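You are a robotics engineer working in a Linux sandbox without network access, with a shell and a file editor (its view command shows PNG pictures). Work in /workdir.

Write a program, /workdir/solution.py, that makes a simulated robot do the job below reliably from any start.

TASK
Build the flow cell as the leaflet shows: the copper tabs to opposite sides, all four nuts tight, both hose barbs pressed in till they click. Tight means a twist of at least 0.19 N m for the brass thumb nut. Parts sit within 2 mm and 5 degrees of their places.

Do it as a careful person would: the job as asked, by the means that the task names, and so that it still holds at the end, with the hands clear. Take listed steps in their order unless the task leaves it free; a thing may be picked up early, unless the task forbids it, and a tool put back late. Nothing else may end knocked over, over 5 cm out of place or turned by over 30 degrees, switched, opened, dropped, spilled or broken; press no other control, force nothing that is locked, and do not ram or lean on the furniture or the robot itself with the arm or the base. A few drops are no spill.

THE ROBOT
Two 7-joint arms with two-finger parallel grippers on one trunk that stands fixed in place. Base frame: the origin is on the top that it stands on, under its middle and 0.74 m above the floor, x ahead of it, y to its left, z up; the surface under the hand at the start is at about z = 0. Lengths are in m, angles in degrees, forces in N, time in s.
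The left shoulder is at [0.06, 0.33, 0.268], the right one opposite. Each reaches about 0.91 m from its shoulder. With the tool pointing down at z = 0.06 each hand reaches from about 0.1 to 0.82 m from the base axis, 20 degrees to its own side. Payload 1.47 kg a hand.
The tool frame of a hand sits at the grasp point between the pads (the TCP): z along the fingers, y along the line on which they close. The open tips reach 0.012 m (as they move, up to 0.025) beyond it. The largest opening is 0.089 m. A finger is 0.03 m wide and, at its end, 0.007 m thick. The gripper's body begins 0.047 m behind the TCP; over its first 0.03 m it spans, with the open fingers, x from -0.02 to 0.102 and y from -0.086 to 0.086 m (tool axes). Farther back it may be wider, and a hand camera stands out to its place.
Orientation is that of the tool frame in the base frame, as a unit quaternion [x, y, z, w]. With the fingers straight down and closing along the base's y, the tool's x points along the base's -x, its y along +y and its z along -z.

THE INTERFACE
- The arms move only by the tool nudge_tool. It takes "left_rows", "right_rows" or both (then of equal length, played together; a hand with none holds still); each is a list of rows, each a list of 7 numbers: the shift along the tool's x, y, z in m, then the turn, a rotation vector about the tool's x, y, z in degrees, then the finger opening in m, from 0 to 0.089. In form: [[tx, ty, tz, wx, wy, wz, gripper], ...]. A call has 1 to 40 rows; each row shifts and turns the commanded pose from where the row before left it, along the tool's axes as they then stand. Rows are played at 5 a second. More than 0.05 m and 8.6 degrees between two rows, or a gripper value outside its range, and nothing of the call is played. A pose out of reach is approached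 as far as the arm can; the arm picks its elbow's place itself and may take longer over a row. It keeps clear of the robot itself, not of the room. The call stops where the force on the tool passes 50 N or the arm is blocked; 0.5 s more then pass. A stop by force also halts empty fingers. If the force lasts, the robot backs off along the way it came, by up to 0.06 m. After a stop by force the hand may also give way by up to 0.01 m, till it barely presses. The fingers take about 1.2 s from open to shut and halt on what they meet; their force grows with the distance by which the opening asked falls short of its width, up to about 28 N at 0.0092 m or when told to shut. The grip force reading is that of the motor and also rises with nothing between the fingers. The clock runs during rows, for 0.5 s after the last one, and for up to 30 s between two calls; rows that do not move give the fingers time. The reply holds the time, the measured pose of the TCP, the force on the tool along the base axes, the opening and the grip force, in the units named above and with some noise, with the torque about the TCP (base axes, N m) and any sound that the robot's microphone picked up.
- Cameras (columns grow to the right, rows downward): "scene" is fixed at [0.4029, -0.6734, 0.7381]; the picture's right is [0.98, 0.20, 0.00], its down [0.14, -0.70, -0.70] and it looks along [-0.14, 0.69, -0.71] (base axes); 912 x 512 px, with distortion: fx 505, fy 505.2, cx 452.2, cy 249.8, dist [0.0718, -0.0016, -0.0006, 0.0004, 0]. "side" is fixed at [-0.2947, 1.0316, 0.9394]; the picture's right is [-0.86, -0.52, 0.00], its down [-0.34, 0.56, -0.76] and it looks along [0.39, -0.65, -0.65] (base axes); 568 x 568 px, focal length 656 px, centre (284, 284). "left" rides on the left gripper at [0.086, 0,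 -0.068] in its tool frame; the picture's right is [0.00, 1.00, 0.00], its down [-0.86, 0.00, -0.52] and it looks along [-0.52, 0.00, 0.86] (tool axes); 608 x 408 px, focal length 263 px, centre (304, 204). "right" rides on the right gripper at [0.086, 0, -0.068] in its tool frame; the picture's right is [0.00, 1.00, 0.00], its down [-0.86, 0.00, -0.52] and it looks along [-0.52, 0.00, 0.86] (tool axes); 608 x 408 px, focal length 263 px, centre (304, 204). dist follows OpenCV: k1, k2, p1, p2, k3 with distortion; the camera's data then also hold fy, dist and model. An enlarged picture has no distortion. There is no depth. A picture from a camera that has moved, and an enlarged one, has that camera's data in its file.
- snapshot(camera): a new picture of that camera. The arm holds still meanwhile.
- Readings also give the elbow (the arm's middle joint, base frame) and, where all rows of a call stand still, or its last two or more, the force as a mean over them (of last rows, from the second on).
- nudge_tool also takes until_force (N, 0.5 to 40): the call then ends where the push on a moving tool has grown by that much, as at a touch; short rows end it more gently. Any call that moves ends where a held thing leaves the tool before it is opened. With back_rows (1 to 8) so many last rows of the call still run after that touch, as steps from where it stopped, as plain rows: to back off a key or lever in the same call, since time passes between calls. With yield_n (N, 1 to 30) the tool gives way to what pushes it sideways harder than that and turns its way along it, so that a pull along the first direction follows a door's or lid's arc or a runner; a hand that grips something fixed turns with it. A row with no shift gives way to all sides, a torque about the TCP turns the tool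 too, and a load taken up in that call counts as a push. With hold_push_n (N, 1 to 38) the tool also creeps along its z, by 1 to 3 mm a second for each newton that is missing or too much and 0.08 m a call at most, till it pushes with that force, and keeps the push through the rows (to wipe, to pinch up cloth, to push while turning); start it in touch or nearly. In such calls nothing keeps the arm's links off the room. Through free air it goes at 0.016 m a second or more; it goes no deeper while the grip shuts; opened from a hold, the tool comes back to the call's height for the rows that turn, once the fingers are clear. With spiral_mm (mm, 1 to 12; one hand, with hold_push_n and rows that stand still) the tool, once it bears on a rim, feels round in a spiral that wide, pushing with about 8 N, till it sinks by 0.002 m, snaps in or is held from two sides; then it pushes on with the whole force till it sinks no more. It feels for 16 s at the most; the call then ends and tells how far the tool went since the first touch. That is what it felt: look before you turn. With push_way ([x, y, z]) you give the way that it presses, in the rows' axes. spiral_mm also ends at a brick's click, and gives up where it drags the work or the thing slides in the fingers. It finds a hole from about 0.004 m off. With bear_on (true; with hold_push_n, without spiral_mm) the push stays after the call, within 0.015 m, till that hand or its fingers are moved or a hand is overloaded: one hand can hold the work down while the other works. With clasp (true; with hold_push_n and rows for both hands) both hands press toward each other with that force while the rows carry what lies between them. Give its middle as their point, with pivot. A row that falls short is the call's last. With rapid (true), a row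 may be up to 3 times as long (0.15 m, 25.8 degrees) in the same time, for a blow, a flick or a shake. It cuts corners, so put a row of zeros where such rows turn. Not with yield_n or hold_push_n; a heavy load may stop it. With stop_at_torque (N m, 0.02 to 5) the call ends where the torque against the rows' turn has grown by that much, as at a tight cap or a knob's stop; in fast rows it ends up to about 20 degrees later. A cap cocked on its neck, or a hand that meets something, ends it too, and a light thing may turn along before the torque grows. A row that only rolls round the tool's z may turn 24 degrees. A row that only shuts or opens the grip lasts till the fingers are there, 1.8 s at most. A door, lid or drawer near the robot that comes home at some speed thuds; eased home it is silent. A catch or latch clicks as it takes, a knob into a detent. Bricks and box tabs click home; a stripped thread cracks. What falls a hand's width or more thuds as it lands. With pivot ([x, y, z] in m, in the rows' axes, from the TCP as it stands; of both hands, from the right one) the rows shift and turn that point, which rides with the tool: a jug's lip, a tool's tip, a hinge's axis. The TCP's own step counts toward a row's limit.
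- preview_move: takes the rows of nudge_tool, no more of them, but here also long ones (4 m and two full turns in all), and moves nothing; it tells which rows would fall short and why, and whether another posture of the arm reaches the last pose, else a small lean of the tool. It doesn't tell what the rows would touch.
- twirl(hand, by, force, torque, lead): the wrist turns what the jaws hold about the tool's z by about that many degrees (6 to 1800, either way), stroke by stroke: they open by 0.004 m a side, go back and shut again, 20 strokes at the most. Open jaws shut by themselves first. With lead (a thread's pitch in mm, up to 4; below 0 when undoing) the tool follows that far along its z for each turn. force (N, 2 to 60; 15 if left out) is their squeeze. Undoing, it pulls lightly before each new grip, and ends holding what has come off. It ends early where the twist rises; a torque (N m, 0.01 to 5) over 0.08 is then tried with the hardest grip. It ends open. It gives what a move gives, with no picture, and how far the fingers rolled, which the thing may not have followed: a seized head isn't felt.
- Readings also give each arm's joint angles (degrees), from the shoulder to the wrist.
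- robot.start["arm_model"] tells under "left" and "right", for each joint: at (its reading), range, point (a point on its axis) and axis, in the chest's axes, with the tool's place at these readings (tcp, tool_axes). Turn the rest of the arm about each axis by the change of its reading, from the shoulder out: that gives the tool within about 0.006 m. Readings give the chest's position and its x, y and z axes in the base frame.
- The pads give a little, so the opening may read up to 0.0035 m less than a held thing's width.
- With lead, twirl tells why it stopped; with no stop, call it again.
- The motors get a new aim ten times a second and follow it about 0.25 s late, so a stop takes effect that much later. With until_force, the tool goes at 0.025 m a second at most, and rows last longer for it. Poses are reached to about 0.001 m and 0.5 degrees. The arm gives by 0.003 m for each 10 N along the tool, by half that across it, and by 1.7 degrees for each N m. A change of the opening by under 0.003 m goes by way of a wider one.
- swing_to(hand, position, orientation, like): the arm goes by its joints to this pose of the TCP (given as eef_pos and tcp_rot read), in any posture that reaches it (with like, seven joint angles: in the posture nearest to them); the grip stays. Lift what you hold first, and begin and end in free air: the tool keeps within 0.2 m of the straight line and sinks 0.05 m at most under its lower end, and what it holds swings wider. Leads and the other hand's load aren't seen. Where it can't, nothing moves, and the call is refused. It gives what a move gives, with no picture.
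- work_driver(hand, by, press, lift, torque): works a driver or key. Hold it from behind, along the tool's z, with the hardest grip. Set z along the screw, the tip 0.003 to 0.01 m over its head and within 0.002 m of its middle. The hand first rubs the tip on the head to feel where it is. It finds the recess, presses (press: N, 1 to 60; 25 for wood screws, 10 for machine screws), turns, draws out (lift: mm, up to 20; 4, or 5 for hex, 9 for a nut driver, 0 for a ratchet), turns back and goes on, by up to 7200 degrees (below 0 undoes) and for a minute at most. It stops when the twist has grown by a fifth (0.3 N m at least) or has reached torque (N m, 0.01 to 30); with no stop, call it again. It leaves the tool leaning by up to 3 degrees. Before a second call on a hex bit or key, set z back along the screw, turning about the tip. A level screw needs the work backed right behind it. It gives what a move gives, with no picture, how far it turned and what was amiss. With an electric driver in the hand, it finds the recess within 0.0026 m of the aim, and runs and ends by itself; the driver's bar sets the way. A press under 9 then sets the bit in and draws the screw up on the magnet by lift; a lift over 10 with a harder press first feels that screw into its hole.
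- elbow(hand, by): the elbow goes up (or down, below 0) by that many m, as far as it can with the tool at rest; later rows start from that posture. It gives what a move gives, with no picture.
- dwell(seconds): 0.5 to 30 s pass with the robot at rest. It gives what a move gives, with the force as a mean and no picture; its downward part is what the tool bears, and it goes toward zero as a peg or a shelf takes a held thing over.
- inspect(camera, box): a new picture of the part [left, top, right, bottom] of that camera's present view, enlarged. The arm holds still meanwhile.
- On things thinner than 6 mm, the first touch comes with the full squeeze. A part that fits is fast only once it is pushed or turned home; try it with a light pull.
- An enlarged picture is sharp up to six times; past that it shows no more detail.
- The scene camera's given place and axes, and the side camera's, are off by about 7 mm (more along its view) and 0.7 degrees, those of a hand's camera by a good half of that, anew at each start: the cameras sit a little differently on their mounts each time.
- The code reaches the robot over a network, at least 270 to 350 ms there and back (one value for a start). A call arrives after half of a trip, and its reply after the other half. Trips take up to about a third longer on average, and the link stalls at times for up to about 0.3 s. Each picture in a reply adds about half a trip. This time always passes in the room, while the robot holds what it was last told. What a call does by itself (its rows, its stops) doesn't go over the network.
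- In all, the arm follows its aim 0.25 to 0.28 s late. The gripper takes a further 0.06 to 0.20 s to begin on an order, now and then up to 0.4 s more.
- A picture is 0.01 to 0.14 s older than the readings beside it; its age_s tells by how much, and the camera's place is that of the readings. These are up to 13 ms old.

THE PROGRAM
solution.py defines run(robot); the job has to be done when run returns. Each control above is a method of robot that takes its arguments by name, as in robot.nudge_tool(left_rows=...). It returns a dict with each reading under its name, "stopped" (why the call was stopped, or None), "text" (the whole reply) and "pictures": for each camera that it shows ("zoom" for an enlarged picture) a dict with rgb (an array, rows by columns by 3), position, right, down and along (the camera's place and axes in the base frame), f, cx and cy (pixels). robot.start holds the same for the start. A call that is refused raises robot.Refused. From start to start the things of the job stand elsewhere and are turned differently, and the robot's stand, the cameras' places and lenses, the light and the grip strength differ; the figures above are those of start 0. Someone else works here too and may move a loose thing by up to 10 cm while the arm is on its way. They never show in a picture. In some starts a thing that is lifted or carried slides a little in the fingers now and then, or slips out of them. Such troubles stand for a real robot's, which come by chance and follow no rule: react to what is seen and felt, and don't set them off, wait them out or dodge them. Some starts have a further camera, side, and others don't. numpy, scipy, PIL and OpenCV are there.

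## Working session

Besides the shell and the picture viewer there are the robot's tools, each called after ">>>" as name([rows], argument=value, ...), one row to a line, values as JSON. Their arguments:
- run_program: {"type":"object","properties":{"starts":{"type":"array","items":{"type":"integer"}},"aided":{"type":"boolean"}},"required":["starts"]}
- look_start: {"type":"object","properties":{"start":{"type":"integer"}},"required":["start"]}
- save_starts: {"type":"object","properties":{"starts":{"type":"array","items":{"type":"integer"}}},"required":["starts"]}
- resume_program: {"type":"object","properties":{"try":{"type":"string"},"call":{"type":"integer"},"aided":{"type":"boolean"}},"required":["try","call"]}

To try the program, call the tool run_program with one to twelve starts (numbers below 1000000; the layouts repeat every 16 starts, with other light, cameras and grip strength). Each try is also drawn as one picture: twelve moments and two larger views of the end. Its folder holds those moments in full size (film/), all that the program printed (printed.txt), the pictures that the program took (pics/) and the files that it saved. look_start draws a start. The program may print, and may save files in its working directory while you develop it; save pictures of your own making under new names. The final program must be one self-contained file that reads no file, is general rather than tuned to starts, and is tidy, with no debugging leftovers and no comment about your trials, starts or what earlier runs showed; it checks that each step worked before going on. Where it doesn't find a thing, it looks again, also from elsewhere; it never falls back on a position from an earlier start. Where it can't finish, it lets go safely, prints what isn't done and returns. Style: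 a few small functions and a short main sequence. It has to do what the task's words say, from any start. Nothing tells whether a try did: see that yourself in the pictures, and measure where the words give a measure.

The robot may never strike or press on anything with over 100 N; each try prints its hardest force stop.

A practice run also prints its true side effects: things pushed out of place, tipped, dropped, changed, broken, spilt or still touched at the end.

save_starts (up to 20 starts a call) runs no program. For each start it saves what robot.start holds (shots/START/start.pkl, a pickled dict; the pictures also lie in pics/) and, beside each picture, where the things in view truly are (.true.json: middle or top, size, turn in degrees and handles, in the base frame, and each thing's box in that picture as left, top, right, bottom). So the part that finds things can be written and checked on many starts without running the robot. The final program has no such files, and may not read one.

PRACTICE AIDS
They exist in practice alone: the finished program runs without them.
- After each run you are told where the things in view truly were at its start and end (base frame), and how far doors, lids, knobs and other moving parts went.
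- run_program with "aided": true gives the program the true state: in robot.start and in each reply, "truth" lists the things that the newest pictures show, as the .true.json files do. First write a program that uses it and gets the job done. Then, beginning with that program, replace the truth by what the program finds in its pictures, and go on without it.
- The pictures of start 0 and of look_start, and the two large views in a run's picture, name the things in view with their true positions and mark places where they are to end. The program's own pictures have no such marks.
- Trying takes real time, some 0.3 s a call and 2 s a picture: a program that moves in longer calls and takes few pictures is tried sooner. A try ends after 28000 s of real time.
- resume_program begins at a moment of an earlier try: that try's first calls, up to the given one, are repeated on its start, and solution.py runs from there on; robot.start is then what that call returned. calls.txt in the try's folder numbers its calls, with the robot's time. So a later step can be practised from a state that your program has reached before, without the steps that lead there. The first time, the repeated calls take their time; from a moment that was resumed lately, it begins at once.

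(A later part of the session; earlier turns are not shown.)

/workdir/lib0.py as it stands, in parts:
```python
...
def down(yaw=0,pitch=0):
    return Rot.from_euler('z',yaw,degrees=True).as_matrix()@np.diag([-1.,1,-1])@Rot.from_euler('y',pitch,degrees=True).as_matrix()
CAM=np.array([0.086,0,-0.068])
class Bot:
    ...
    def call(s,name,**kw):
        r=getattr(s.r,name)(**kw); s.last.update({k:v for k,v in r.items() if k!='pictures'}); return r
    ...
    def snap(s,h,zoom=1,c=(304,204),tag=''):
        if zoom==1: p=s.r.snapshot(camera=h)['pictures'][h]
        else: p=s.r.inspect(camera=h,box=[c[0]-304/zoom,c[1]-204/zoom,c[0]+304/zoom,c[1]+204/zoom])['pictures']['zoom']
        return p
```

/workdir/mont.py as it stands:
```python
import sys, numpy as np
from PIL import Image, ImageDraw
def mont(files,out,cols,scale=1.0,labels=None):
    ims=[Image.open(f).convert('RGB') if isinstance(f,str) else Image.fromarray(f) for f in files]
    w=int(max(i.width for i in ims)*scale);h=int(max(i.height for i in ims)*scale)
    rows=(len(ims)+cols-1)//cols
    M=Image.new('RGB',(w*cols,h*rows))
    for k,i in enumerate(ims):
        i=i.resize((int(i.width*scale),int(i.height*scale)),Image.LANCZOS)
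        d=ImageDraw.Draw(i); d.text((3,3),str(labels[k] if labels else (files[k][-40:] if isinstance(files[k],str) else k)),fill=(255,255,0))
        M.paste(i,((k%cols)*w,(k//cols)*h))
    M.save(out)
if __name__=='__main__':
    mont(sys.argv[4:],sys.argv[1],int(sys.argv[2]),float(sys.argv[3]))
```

```bash
cd /workdir; cat > kin.py <<'E'
SHOULDER={'left':np.array([.06,.33,.268]),'right':np.array([.06,-.33,.268])}
SIGN={'left':np.array([-1,1,-1,1,-1,1,-1]),'right':np.ones(7)}
LO=np.array([-175,-116,-175,-3,-175,-95,-175.]);HI=np.array([175,118,175,181,175,178,175.])
UP=np.array([.0525,0,.293]);FORE=np.array([.3425,0,.0775]);WRIST=np.array([.076,0,-.247]);FLIP=np.diag([1.,-1,-1])
def rot(axis,deg):
    a=np.radians(np.asarray(deg,float));c,s=np.cos(a),np.sin(a);i='xyz'.index(axis);j,k=(i+1)%3,(i+2)%3
    R=np.zeros(a.shape+(3,3));R[...,i,i]=1;R[...,j,j]=c;R[...,k,k]=c;R[...,j,k]=-s;R[...,k,j]=s
    return R
def unit(v): return v/np.maximum(np.linalg.norm(v,axis=-1,keepdims=True),1e-12)
def fk(h,q):
    q=np.asarray(q,float)*SIGN[h]
    R3=rot('z',q[...,0])@rot('y',q[...,1])@rot('z',q[...,2]);E=SHOULDER[h]+R3@UP
    R4=R3@rot('y',q[...,3]-90);W=E+R4@FORE
    R6=R4@rot('x',q[...,4])@rot('y',q[...,5]-90)
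    return W+R6@WRIST,R6@rot('z',-q[...,6])@FLIP,E,W,R4
def ik(h,p,R):
    q7=np.tile(np.arange(-174,175,2.),2);side=np.repeat([1,-1],len(q7)//2)
    R6=R@FLIP@rot('z',q7);d=p-R6@WRIST-SHOULDER[h];a6=R6[:,:,1];L=np.linalg.norm(d,axis=1)
    with np.errstate(invalid='ignore'):
        bend=np.degrees(np.arccos((L*L-UP@UP-FORE@FORE)/(2*np.linalg.norm(UP)*np.linalg.norm(FORE))))
        q4=90+bend-np.degrees(np.arctan2(UP[2],UP[0])-np.arctan2(FORE[2],FORE[0]))
        d4=rot('y',90-q4)@UP+FORE
        u=d-a6*np.sum(d*a6,1)[:,None];c=d4[:,0]/np.linalg.norm(u,axis=1);u=unit(u)
        f=u*c[:,None]+np.cross(a6,u)*(side*np.sqrt(1-c*c))[:,None]
        z=(d-f*d4[:,:1])/d4[:,2:];R4=np.stack([f,np.cross(z,f),z],-1)
        R3=R4@rot('y',90-q4);M=R4.transpose(0,2,1)@R6
        q=np.degrees(np.stack([np.arctan2(R3[:,1,2],R3[:,0,2]),np.arccos(np.clip(R3[:,2,2],-1,1)),np.arctan2(R3[:,2,1],-R3[:,2,0]),
            np.radians(q4),np.arctan2(M[:,2,1],M[:,1,1]),np.arctan2(M[:,0,2],M[:,0,0])+np.pi/2,np.radians(q7)],1))
        q=np.r_[q,q*[1,-1,1,1,1,1,1]+[180,0,180,0,0,0,0]]
        q=(q+178)%360-178
        q=q*SIGN[h]
        return q[np.all((q>LO)&(q<HI),1)]
E
cat > t.py <<'E'
exec(open('lib0.py').read());exec(open('kin.py').read())
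np.set_printoptions(precision=1,suppress=True,linewidth=200)
for h in SHOULDER:
    p=SHOULDER[h]*[1,1,0]+[.3,.1,.2];R=down(150,20)
    q=ik(h,p,R);P,Q,*_=fk(h,q);print(len(q),abs(P-p).max(),abs(Q-R).max())
    print(q[np.argmin(abs(q[:,2])+abs(q[:,4]))])
q=ik('left',np.array([.21,.33,.02]),down(180));q=q[abs(q[:,0])<90];print(q[::6])
E
python3 t.py
cat lib0.py kin.py > solution.py; cat >> solution.py <<'E'
import time
def sw(b,h,p,R):
    q=ik(h,np.array(p),R); q=q[np.argmin(abs(q[:,2])+abs(q[:,4]))]
    try:
        r=b.call('swing_to',hand=h,position=list(map(float,p)),orientation=list(map(float,Rot.from_matrix(R).as_quat())),like=list(map(float,q)))
        print('swing',h,np.round(p,3),r['time'],q.round(),r[h+'_joint angles'],r['stopped'])
    except b.r.Refused as e: print('refused',h,p,e)
def view(b,h,az,r=.42,z=.44,pitch=25):
    R=down(180+az,pitch);c=SHOULDER[h]*[1,1,0]+rot('z',az)@[r,0,z]
    sw(b,h,c-R@CAM,R)
def run(robot):
    b=Bot(robot);t0=time.time()
    view(b,'right',-70,.35)
    for az in (-40,5,50,90):
        view(b,'left',az); b.snap('left')
    for az in (-45,0,45):
        view(b,'right',az); b.snap('right')
    print('real',time.time()-t0)
E
```

```text
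248 1.1379786002407855e-15 3.4416913763379853e-15
[-26.7 -38.4  -1.5 158.9  20.8  50.5 -70. ]
248 1.1379786002407855e-15 3.0393932041179755e-15
[ 26.7 -38.4   1.5 158.9 -20.8  50.5  70. ]
[[  89.4   26.9 -110.1  170.9 -124.7  -31.1  106. ]
 [  84.4   38.7 -106.   173.5 -113.4  -40.9   94. ]
 [  78.1   75.   -94.   176.2  -95.   -75.3   82. ]
 [ -83.4   41.7  104.9  173.9  111.2  -43.6  -92. ]
 [ -88.6   28.4  109.6  171.3  123.   -32.2 -104. ]
 [ -55.3   -5.    50.   163.6 -168.7  -20.   164. ]
 [ -69.8   -7.9   60.7  164.4 -160.1  -20.7  152. ]
 [ -77.4  -11.4   64.6  165.6 -151.4  -21.8  140. ]
 [ -82.6  -15.5   66.5  167.1 -142.4  -23.7  128. ]
 [ -87.   -20.8   68.   169.1 -133.1  -26.8  116. ]
 [  89.1  -24.2  -69.   170.2  128.2  -29.1 -110. ]
 [  84.8  -17.9  -67.2  168.1  137.8  -25.  -122. ]
 [  80.1  -13.3  -65.7  166.3  147.   -22.6 -134. ]
 [  74.    -9.6  -63.1  164.9  155.8  -21.2 -146. ]
 [  63.9   -6.4  -56.7  163.9  164.4  -20.3 -158. ]
 [  41.5   -3.9  -38.2  163.4  172.9  -19.8 -170. ]]
```

>>> run_program(starts=[0,3,8,9])

```text
start 0: the program ran to its end; ended at 24 s after 15 calls; force stops 0; side effects: none; picture: runs/005_start0/film.png
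truly, at the start (base frame, m): current collector middle [0.458, 0.421, 0.016], turned -2.0 degrees; graphite plate middle [0.34, 0.547, 0.006], turned 158.0 degrees; gasket middle [0.438, 0.251, 0.015], turned -2.0 degrees; membrane frame middle [0.179, 0.512, 0.016], turned 13.0 degrees; gasket middle [0.237, 0.264, 0.015], turned 13.0 degrees; graphite plate middle [0.595, 0.442, 0.006], turned -164.0 degrees; current collector middle [0.456, 0.336, 0.016], turned -2.0 degrees; insulator plate middle [0.198, 0.429, 0.017], turned 13.0 degrees; end plate middle [0.155, -0.167, 0.013], turned 130.0 degrees; spring washer middle [0.467, 0.172, 0.004], turned -32.0 degrees; spring washer middle [0.488, 0.011, 0.004], turned -104.0 degrees; spring washer middle [0.493, -0.073, 0.004], turned -111.0 degrees; spring washer middle [0.25, -0.038, 0.004], turned -32.0 degrees; brass thumb nut middle [0.413, 0.136, 0.007], turned 14.0 degrees; brass thumb nut middle [0.354, 0.204, 0.007], turned -172.0 degrees; brass thumb nut middle [0.423, 0.084, 0.007], turned 14.0 degrees
truly, at the end (base frame, m): current collector middle [0.458, 0.421, 0.016], turned -2.0 degrees; graphite plate middle [0.34, 0.547, 0.006], turned 158.0 degrees; gasket middle [0.438, 0.251, 0.015], turned -2.0 degrees; membrane frame middle [0.179, 0.512, 0.016], turned 13.0 degrees; gasket middle [0.237, 0.264, 0.015], turned 13.0 degrees; graphite plate middle [0.595, 0.442, 0.006], turned -164.0 degrees; current collector middle [0.456, 0.336, 0.016], turned -2.0 degrees; insulator plate middle [0.198, 0.429, 0.017], turned 13.0 degrees; end plate middle [0.155, -0.167, 0.013], turned 130.0 degrees; spring washer middle [0.467, 0.172, 0.004], turned -32.0 degrees; spring washer middle [0.488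, 0.011, 0.004], turned -104.0 degrees; spring washer middle [0.493, -0.073, 0.004], turned -111.0 degrees; spring washer middle [0.25, -0.038, 0.004], turned -32.0 degrees; brass thumb nut middle [0.413, 0.136, 0.007], turned 14.0 degrees; brass thumb nut middle [0.354, 0.204, 0.007], turned -172.0 degrees; brass thumb nut middle [0.423, 0.084, 0.007], turned 14.0 degrees
swing right [ 0.163 -0.613  0.342] 3.6 [-70. -57.   0. 150.   0.  63.   0.] [-69.1, -57.2, -0.6, 149.7, -0.9, 62.5, 1.0] None
swing left [0.344 0.092 0.342] 7.8 [ 40. -41.  -0. 142.  -0.  54.  -0.] [39.6, -41.1, 0.5, 142.1, 0.3, 54.1, 0.0] None
swing left [0.429 0.362 0.342] 10.2 [ -5. -41.  -0. 142.  -0.  54.  -0.] [-5.0, -41.1, -0.1, 142.0, 0.1, 54.3, 0.0] None
swing left [0.298 0.614 0.342] 13.3 [-50. -41.  -0. 142.  -0.  54.  -0.] [-48.7, -41.2, -1.0, 142.3, -0.9, 53.7, 0.8] None
swing left [0.06  0.701 0.342] 15.5 [-90. -41.  -0. 142.  -0.  54.  -0.] [-88.0, -41.2, -1.6, 142.1, -1.4, 54.2, 1.0] None
swing right [ 0.322 -0.592  0.342] 18.3 [-45. -41.   0. 142.   0.  54.   0.] [-44.2, -41.3, -0.6, 142.5, -0.7, 53.6, 0.7] None
swing right [ 0.431 -0.33   0.342] 21.4 [  0. -41.   0. 142.   0.  54.   0.] [0.0, -41.3, 0.0, 142.3, 0.0, 54.0, 0.1] None
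swing right [ 0.322 -0.068  0.342] 23.8 [ 45. -41.   0. 142.   0.  54.   0.] [43.9, -41.0, 0.9, 142.1, 0.8, 54.1, -0.8] None
real 30.467872381210327

start 3: the program ran to its end; ended at 23 s after 15 calls; force stops 0; side effects: none; picture: runs/005_start3/film.png
truly, at the start (base frame, m): current collector middle [0.403, 0.184, 0.016], turned 3.0 degrees; graphite plate middle [0.429, -0.109, 0.006], turned 95.0 degrees; gasket middle [0.396, 0.014, 0.015], turned 3.0 degrees; membrane frame middle [0.19, 0.216, 0.016], turned -3.0 degrees; gasket middle [0.175, -0.039, 0.015], turned -3.0 degrees; graphite plate middle [0.56, 0.191, 0.006], turned 111.0 degrees; current collector middle [0.407, 0.099, 0.016], turned 3.0 degrees; insulator plate middle [0.185, 0.131, 0.017], turned -3.0 degrees; end plate middle [0.153, -0.181, 0.013], turned 76.0 degrees; spring washer middle [0.442, -0.197, 0.004], turned 145.0 degrees; spring washer middle [0.264, -0.433, 0.004], turned 142.0 degrees; spring washer middle [0.147, -0.477, 0.004], turned 166.0 degrees; spring washer middle [0.261, -0.351, 0.004], turned -114.0 degrees; brass thumb nut middle [0.54, -0.456, 0.007], turned 132.0 degrees; brass thumb nut middle [0.416, -0.539, 0.007], turned -135.0 degrees; brass thumb nut middle [0.219, -0.452, 0.007], turned -146.0 degrees
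truly, at the end (base frame, m): current collector middle [0.403, 0.184, 0.016], turned 3.0 degrees; graphite plate middle [0.429, -0.109, 0.006], turned 95.0 degrees; gasket middle [0.396, 0.014, 0.015], turned 3.0 degrees; membrane frame middle [0.19, 0.216, 0.016], turned -3.0 degrees; gasket middle [0.175, -0.039, 0.015], turned -3.0 degrees; graphite plate middle [0.56, 0.191, 0.006], turned 111.0 degrees; current collector middle [0.407, 0.099, 0.016], turned 3.0 degrees; insulator plate middle [0.185, 0.131, 0.017], turned -3.0 degrees; end plate middle [0.153, -0.181, 0.013], turned 76.0 degrees; spring washer middle [0.442, -0.197, 0.004], turned 145.0 degrees; spring washer middle [0.264, -0.433, 0.004], turned 142.0 degrees; spring washer middle [0.147, -0.477, 0.004], turned 166.0 degrees; spring washer middle [0.261, -0.351, 0.004], turned -114.0 degrees; brass thumb nut middle [0.54, -0.456, 0.007], turned 132.0 degrees; brass thumb nut middle [0.416, -0.539, 0.007], turned -135.0 degrees; brass thumb nut middle [0.219, -0.452, 0.007], turned -146.0 degrees
swing right [ 0.163 -0.613  0.342] 3.1 [-70. -57.   0. 150.   0.  63.   0.] [-69.3, -57.3, -0.4, 149.7, -0.6, 62.5, 0.4] None
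swing left [0.344 0.092 0.342] 6.8 [ 40. -41.  -0. 142.  -0.  54.  -0.] [39.9, -41.3, 0.2, 142.3, 0.0, 54.0, 0.0] None
swing left [0.429 0.362 0.342] 9.3 [ -5. -41.  -0. 142.  -0.  54.  -0.] [-4.6, -41.2, -0.4, 142.3, -0.2, 53.7, -0.1] None
swing left [0.298 0.614 0.342] 11.8 [-50. -41.  -0. 142.  -0.  54.  -0.] [-49.0, -41.3, -0.9, 142.3, -0.7, 53.8, 0.5] None
swing left [0.06  0.701 0.342] 14.8 [-90. -41.  -0. 142.  -0.  54.  -0.] [-88.1, -41.2, -1.4, 142.2, -1.6, 54.0, 1.1] None
swing right [ 0.322 -0.592  0.342] 17.0 [-45. -41.   0. 142.   0.  54.   0.] [-44.0, -41.2, -0.7, 142.3, -0.8, 53.7, 0.8] None
swing right [ 0.431 -0.33   0.342] 20.2 [  0. -41.   0. 142.   0.  54.   0.] [0.1, -41.1, -0.1, 142.1, -0.1, 54.1, 0.0] None
swing right [ 0.322 -0.068  0.342] 22.6 [ 45. -41.   0. 142.   0.  54.   0.] [43.8, -41.3, 1.0, 142.3, 0.7, 54.0, -0.7] None
real 29.12395191192627

start 8: the program ran to its end; ended at 23 s after 15 calls; force stops 0; side effects: none; picture: runs/005_start8/film.png
truly, at the start (base frame, m): current collector middle [0.421, 0.834, 0.016], turned -5.0 degrees; graphite plate middle [0.631, 0.698, 0.006], turned -86.0 degrees; gasket middle [0.392, 0.666, 0.015], turned -5.0 degrees; membrane frame middle [0.181, 0.844, 0.016], turned -12.0 degrees; gasket middle [0.123, 0.596, 0.027], turned -12.0 degrees; graphite plate middle [0.081, 0.603, 0.019], turned -115.0 degrees; current collector middle [0.414, 0.749, 0.016], turned -5.0 degrees; insulator plate middle [0.162, 0.761, 0.017], turned -12.0 degrees; end plate middle [0.229, 0.259, 0.013], turned 175.0 degrees; spring washer middle [0.174, 0.454, 0.004], turned -129.0 degrees; spring washer middle [0.472, 0.398, 0.004], turned -139.0 degrees; spring washer middle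 [0.333, 0.178, 0.004], turned -105.0 degrees; spring washer middle [0.562, 0.063, 0.004], turned -138.0 degrees; brass thumb nut middle [0.47, 0.444, 0.007], turned 51.0 degrees; brass thumb nut middle [0.407, 0.265, 0.018], turned -2.0 degrees; brass thumb nut middle [0.318, 0.123, 0.007], turned 158.0 degrees
truly, at the end (base frame, m): current collector middle [0.421, 0.834, 0.016], turned -5.0 degrees; graphite plate middle [0.631, 0.698, 0.006], turned -86.0 degrees; gasket middle [0.392, 0.666, 0.015], turned -5.0 degrees; membrane frame middle [0.181, 0.844, 0.016], turned -12.0 degrees; gasket middle [0.123, 0.596, 0.027], turned -12.0 degrees; graphite plate middle [0.081, 0.603, 0.019], turned -115.0 degrees; current collector middle [0.414, 0.749, 0.016], turned -5.0 degrees; insulator plate middle [0.162, 0.761, 0.017], turned -12.0 degrees; end plate middle [0.229, 0.259, 0.013], turned 175.0 degrees; spring washer middle [0.174, 0.454, 0.004], turned -129.0 degrees; spring washer middle [0.472, 0.398, 0.004], turned -139.0 degrees; spring washer middle [0.333, 0.178, 0.004], turned -105.0 degrees; spring washer middle [0.562, 0.063, 0.004], turned -138.0 degrees; brass thumb nut middle [0.47, 0.444, 0.007], turned 51.0 degrees; brass thumb nut middle [0.407, 0.265, 0.018], turned -2.0 degrees; brass thumb nut middle [0.318, 0.123, 0.007], turned 158.0 degrees
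swing right [ 0.163 -0.613  0.342] 3.7 [-70. -57.   0. 150.   0.  63.   0.] [-69.7, -57.2, -0.2, 149.7, -0.1, 62.6, 0.3] None
swing left [0.344 0.092 0.342] 7.2 [ 40. -41.  -0. 142.  -0.  54.  -0.] [40.1, -41.0, 0.0, 142.0, -0.2, 54.2, 0.2] None
swing left [0.429 0.362 0.342] 9.6 [ -5. -41.  -0. 142.  -0.  54.  -0.] [-4.8, -41.2, -0.2, 142.3, 0.0, 53.9, 0.0] None
swing left [0.298 0.614 0.342] 12.8 [-50. -41.  -0. 142.  -0.  54.  -0.] [-48.6, -41.2, -1.0, 142.3, -1.1, 53.8, 0.8] None
swing left [0.06  0.701 0.342] 15.1 [-90. -41.  -0. 142.  -0.  54.  -0.] [-88.1, -41.2, -1.3, 142.2, -1.4, 54.1, 1.4] None
swing right [ 0.322 -0.592  0.342] 17.1 [-45. -41.   0. 142.   0.  54.   0.] [-44.0, -41.1, -0.7, 142.0, -1.0, 54.2, 0.8] None
swing right [ 0.431 -0.33   0.342] 19.6 [  0. -41.   0. 142.   0.  54.   0.] [-0.1, -41.2, 0.2, 142.2, -0.1, 54.1, 0.1] None
swing right [ 0.322 -0.068  0.342] 21.9 [ 45. -41.   0. 142.   0.  54.   0.] [44.0, -41.3, 0.7, 142.3, 0.8, 53.8, -0.6] None
real 28.87784171104431

start 9: the program ran to its end; ended at 25 s after 15 calls; force stops 0; side effects: none; picture: runs/005_start9/film.png
truly, at the start (base frame, m): current collector middle [0.344, 0.647, 0.016], turned 2.0 degrees; graphite plate middle [0.337, 0.475, 0.023], turned -53.0 degrees; gasket middle [0.334, 0.477, 0.015], turned 2.0 degrees; membrane frame middle [0.083, 0.714, 0.016], turned 22.0 degrees; gasket middle [0.179, 0.477, 0.015], turned 22.0 degrees; graphite plate middle [0.561, 0.668, 0.006], turned -100.0 degrees; current collector middle [0.346, 0.562, 0.016], turned 2.0 degrees; insulator plate middle [0.115, 0.635, 0.017], turned 22.0 degrees; end plate middle [0.223, 0.082, 0.013], turned -166.0 degrees; spring washer middle [0.13, 0.401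, 0.004], turned 154.0 degrees; spring washer middle [0.463, -0.048, 0.004], turned -3.0 degrees; spring washer middle [0.362, 0.371, 0.004], turned -115.0 degrees; spring washer middle [0.369, -0.164, 0.004], turned 110.0 degrees; brass thumb nut middle [0.519, 0.014, 0.007], turned -129.0 degrees; brass thumb nut middle [0.374, 0.276, 0.007], turned -89.0 degrees; brass thumb nut middle [0.331, -0.003, 0.018], turned -134.0 degrees
truly, at the end (base frame, m): current collector middle [0.344, 0.647, 0.016], turned 2.0 degrees; graphite plate middle [0.337, 0.475, 0.023], turned -53.0 degrees; gasket middle [0.334, 0.477, 0.015], turned 2.0 degrees; membrane frame middle [0.083, 0.714, 0.016], turned 22.0 degrees; gasket middle [0.179, 0.477, 0.015], turned 22.0 degrees; graphite plate middle [0.561, 0.668, 0.006], turned -100.0 degrees; current collector middle [0.346, 0.562, 0.016], turned 2.0 degrees; insulator plate middle [0.115, 0.635, 0.017], turned 22.0 degrees; end plate middle [0.223, 0.082, 0.013], turned -166.0 degrees; spring washer middle [0.13, 0.401, 0.004], turned 154.0 degrees; spring washer middle [0.463, -0.048, 0.004], turned -3.0 degrees; spring washer middle [0.362, 0.371, 0.004], turned -115.0 degrees; spring washer middle [0.369, -0.164, 0.004], turned 110.0 degrees; brass thumb nut middle [0.519, 0.014, 0.007], turned -129.0 degrees; brass thumb nut middle [0.374, 0.276, 0.007], turned -89.0 degrees; brass thumb nut middle [0.331, -0.003, 0.018], turned -134.0 degrees
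swing right [ 0.163 -0.613  0.342] 3.7 [-70. -57.   0. 150.   0.  63.   0.] [-69.2, -57.3, -0.6, 149.7, -0.6, 62.6, 0.5] None
swing left [0.344 0.092 0.342] 7.6 [ 40. -41.  -0. 142.  -0.  54.  -0.] [39.1, -41.1, 0.8, 142.1, 0.6, 54.1, -0.6] None
swing left [0.429 0.362 0.342] 10.2 [ -5. -41.  -0. 142.  -0.  54.  -0.] [-5.0, -41.1, -0.1, 142.2, -0.1, 54.0, -0.1] None
swing left [0.298 0.614 0.342] 12.6 [-50. -41.  -0. 142.  -0.  54.  -0.] [-48.7, -41.1, -1.2, 142.1, -0.7, 54.0, 0.5] None
swing left [0.06  0.701 0.342] 15.0 [-90. -41.  -0. 142.  -0.  54.  -0.] [-87.9, -41.3, -1.7, 142.3, -1.7, 54.0, 1.4] None
swing right [ 0.322 -0.592  0.342] 17.9 [-45. -41.   0. 142.   0.  54.   0.] [-44.3, -41.2, -0.7, 142.3, -0.6, 53.9, 0.5] None
swing right [ 0.431 -0.33   0.342] 21.2 [  0. -41.   0. 142.   0.  54.   0.] [-0.3, -41.1, 0.0, 142.1, 0.2, 54.1, 0.0] None
swing right [ 0.322 -0.068  0.342] 23.8 [ 45. -41.   0. 142.   0.  54.   0.] [44.0, -41.2, 0.8, 142.2, 0.7, 54.2, -0.6] None
real 29.95501399040222
```

```bash
cd /workdir; ls runs; cat runs/005_start0/printed.txt; tail -qn1 runs/00[5-8]*/printed.txt
```

```text
002_start0
003_start0
004_start10
005_start0
005_start3
005_start8
005_start9
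swing right [ 0.163 -0.613  0.342] 3.6 [-70. -57.   0. 150.   0.  63.   0.] [-69.1, -57.2, -0.6, 149.7, -0.9, 62.5, 1.0] None
swing left [0.344 0.092 0.342] 7.8 [ 40. -41.  -0. 142.  -0.  54.  -0.] [39.6, -41.1, 0.5, 142.1, 0.3, 54.1, 0.0] None
swing left [0.429 0.362 0.342] 10.2 [ -5. -41.  -0. 142.  -0.  54.  -0.] [-5.0, -41.1, -0.1, 142.0, 0.1, 54.3, 0.0] None
swing left [0.298 0.614 0.342] 13.3 [-50. -41.  -0. 142.  -0.  54.  -0.] [-48.7, -41.2, -1.0, 142.3, -0.9, 53.7, 0.8] None
swing left [0.06  0.701 0.342] 15.5 [-90. -41.  -0. 142.  -0.  54.  -0.] [-88.0, -41.2, -1.6, 142.1, -1.4, 54.2, 1.0] None
swing right [ 0.322 -0.592  0.342] 18.3 [-45. -41.   0. 142.   0.  54.   0.] [-44.2, -41.3, -0.6, 142.5, -0.7, 53.6, 0.7] None
swing right [ 0.431 -0.33   0.342] 21.4 [  0. -41.   0. 142.   0.  54.   0.] [0.0, -41.3, 0.0, 142.3, 0.0, 54.0, 0.1] None
swing right [ 0.322 -0.068  0.342] 23.8 [ 45. -41.   0. 142.   0.  54.   0.] [43.9, -41.0, 0.9, 142.1, 0.8, 54.1, -0.8] None
real 30.467872381210327
real 30.467872381210327
real 29.12395191192627
real 28.87784171104431
real 29.95501399040222
```

```bash
cd /workdir; python3 mont.py v/a.png 3 1 $(ls runs/005_start9/pics/*.png | grep -v /000_) runs/005_start9/pics/000_side.png; sed -i 's/print(.swing.,h,np.round(p,3).*$/pass/' solution.py; grep -n pass solution.py
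```

```text
74:        pass
```

View /workdir/v/a.png

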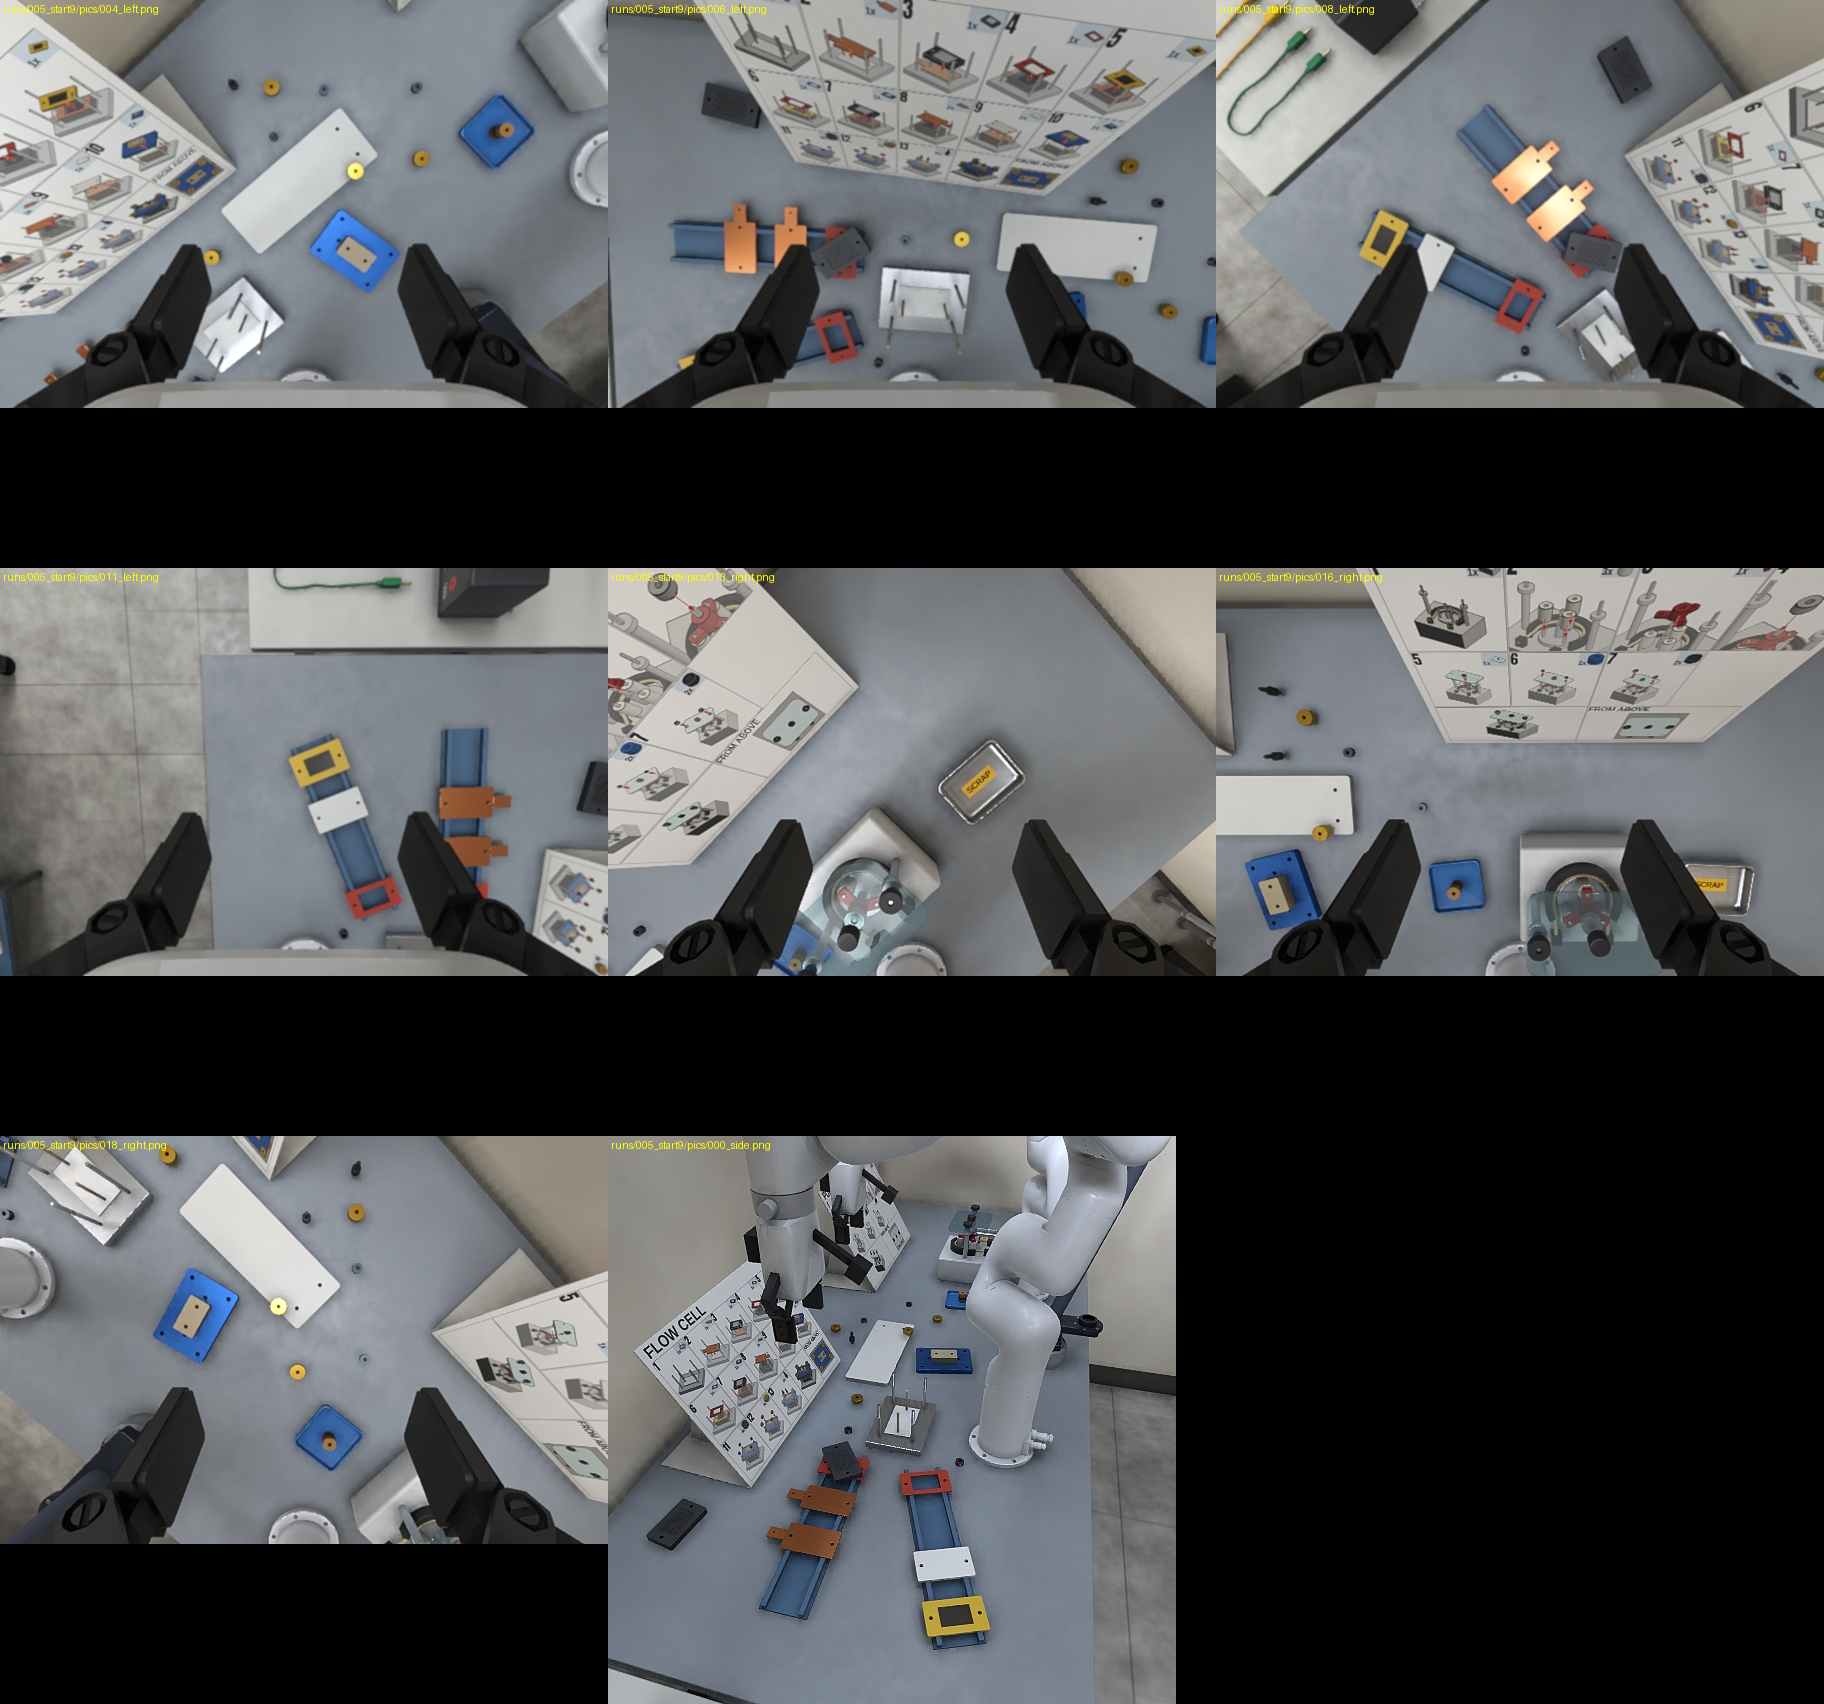

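```bash
cd /workdir; python3 - <<'E'
import pickle,numpy as np
from scipy.spatial.transform import Rotation as Rot
np.set_printoptions(precision=4,suppress=True)
for s in range(16):
    d=pickle.load(open(f'shots/{s}/start.pkl','rb'));o=[]
    for h in('left','right'):
        p=d['pictures'][h];R=Rot.from_quat(d[h+'_tcp_rot']).as_matrix()
        o+=[R.T@(p['position']-d[h+'_eef_pos']),(R.T@p['along']).round(3)]
    print(s,*o)
E
python3 mont.py v/a.png 6 0.5 shots/{0,1,2,3,4,5,6,7,8,9,10,11,12,13,14,15}/pics/000_{left,right}.png
```

```text
0 [ 0.087  -0.0003 -0.0674] [-0.517 -0.001  0.856] [ 0.0868  0.     -0.0685] [-0.517 -0.     0.856]
1 [ 0.0868  0.0005 -0.0676] [-0.516 -0.001  0.856] [ 0.0865  0.     -0.0682] [-0.516 -0.     0.856]
2 [ 0.086   0.0001 -0.0675] [-0.516  0.     0.857] [ 0.0863 -0.0002 -0.0686] [-0.516 -0.     0.856]
3 [ 0.086   0.0003 -0.0675] [-0.517  0.001  0.856] [ 0.0862 -0.0002 -0.0686] [-0.517  0.     0.856]
4 [ 0.0863 -0.0006 -0.0675] [-0.518 -0.002  0.855] [ 0.0868 -0.0004 -0.0687] [-0.518 -0.001  0.855]
5 [ 0.0859 -0.0005 -0.0672] [-0.518  0.001  0.855] [ 0.0874 -0.0004 -0.0676] [-0.518  0.001  0.855]
6 [ 0.0858  0.0007 -0.065 ] [-0.517 -0.     0.856] [ 0.0866  0.0003 -0.0686] [-0.517 -0.001  0.856]
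7 [ 0.0869 -0.0002 -0.0675] [-0.518 -0.     0.855] [ 0.0867 -0.0001 -0.0681] [-0.518 -0.     0.855]
8 [ 0.086   0.     -0.0675] [-0.517 -0.     0.856] [ 0.0865 -0.0003 -0.0686] [-0.517 -0.     0.856]
9 [ 0.0871 -0.0003 -0.0676] [-0.516  0.001  0.856] [ 0.0869  0.0001 -0.0684] [-0.516  0.001  0.856]
10 [ 0.0861 -0.0002 -0.0676] [-0.517  0.     0.856] [ 0.0863 -0.0005 -0.0686] [-0.517 -0.     0.856]
11 [ 0.0868  0.0004 -0.0672] [-0.517  0.     0.856] [ 0.0864  0.0004 -0.0686] [-0.518 -0.     0.856]
12 [ 0.0865  0.0009 -0.0676] [-0.517  0.002  0.856] [ 0.0863  0.0003 -0.0683] [-0.517  0.001  0.856]
13 [ 0.0882  0.0006 -0.0662] [-0.516  0.     0.856] [ 0.085   0.0001 -0.0665] [-0.516  0.     0.856]
14 [ 0.0871  0.0006 -0.0673] [-0.516  0.002  0.857] [ 0.0865  0.0001 -0.0685] [-0.516  0.002  0.857]
15 [ 0.0866 -0.0008 -0.0673] [-0.517 -0.002  0.856] [ 0.0866 -0.0003 -0.0684] [-0.516 -0.002  0.856]
```

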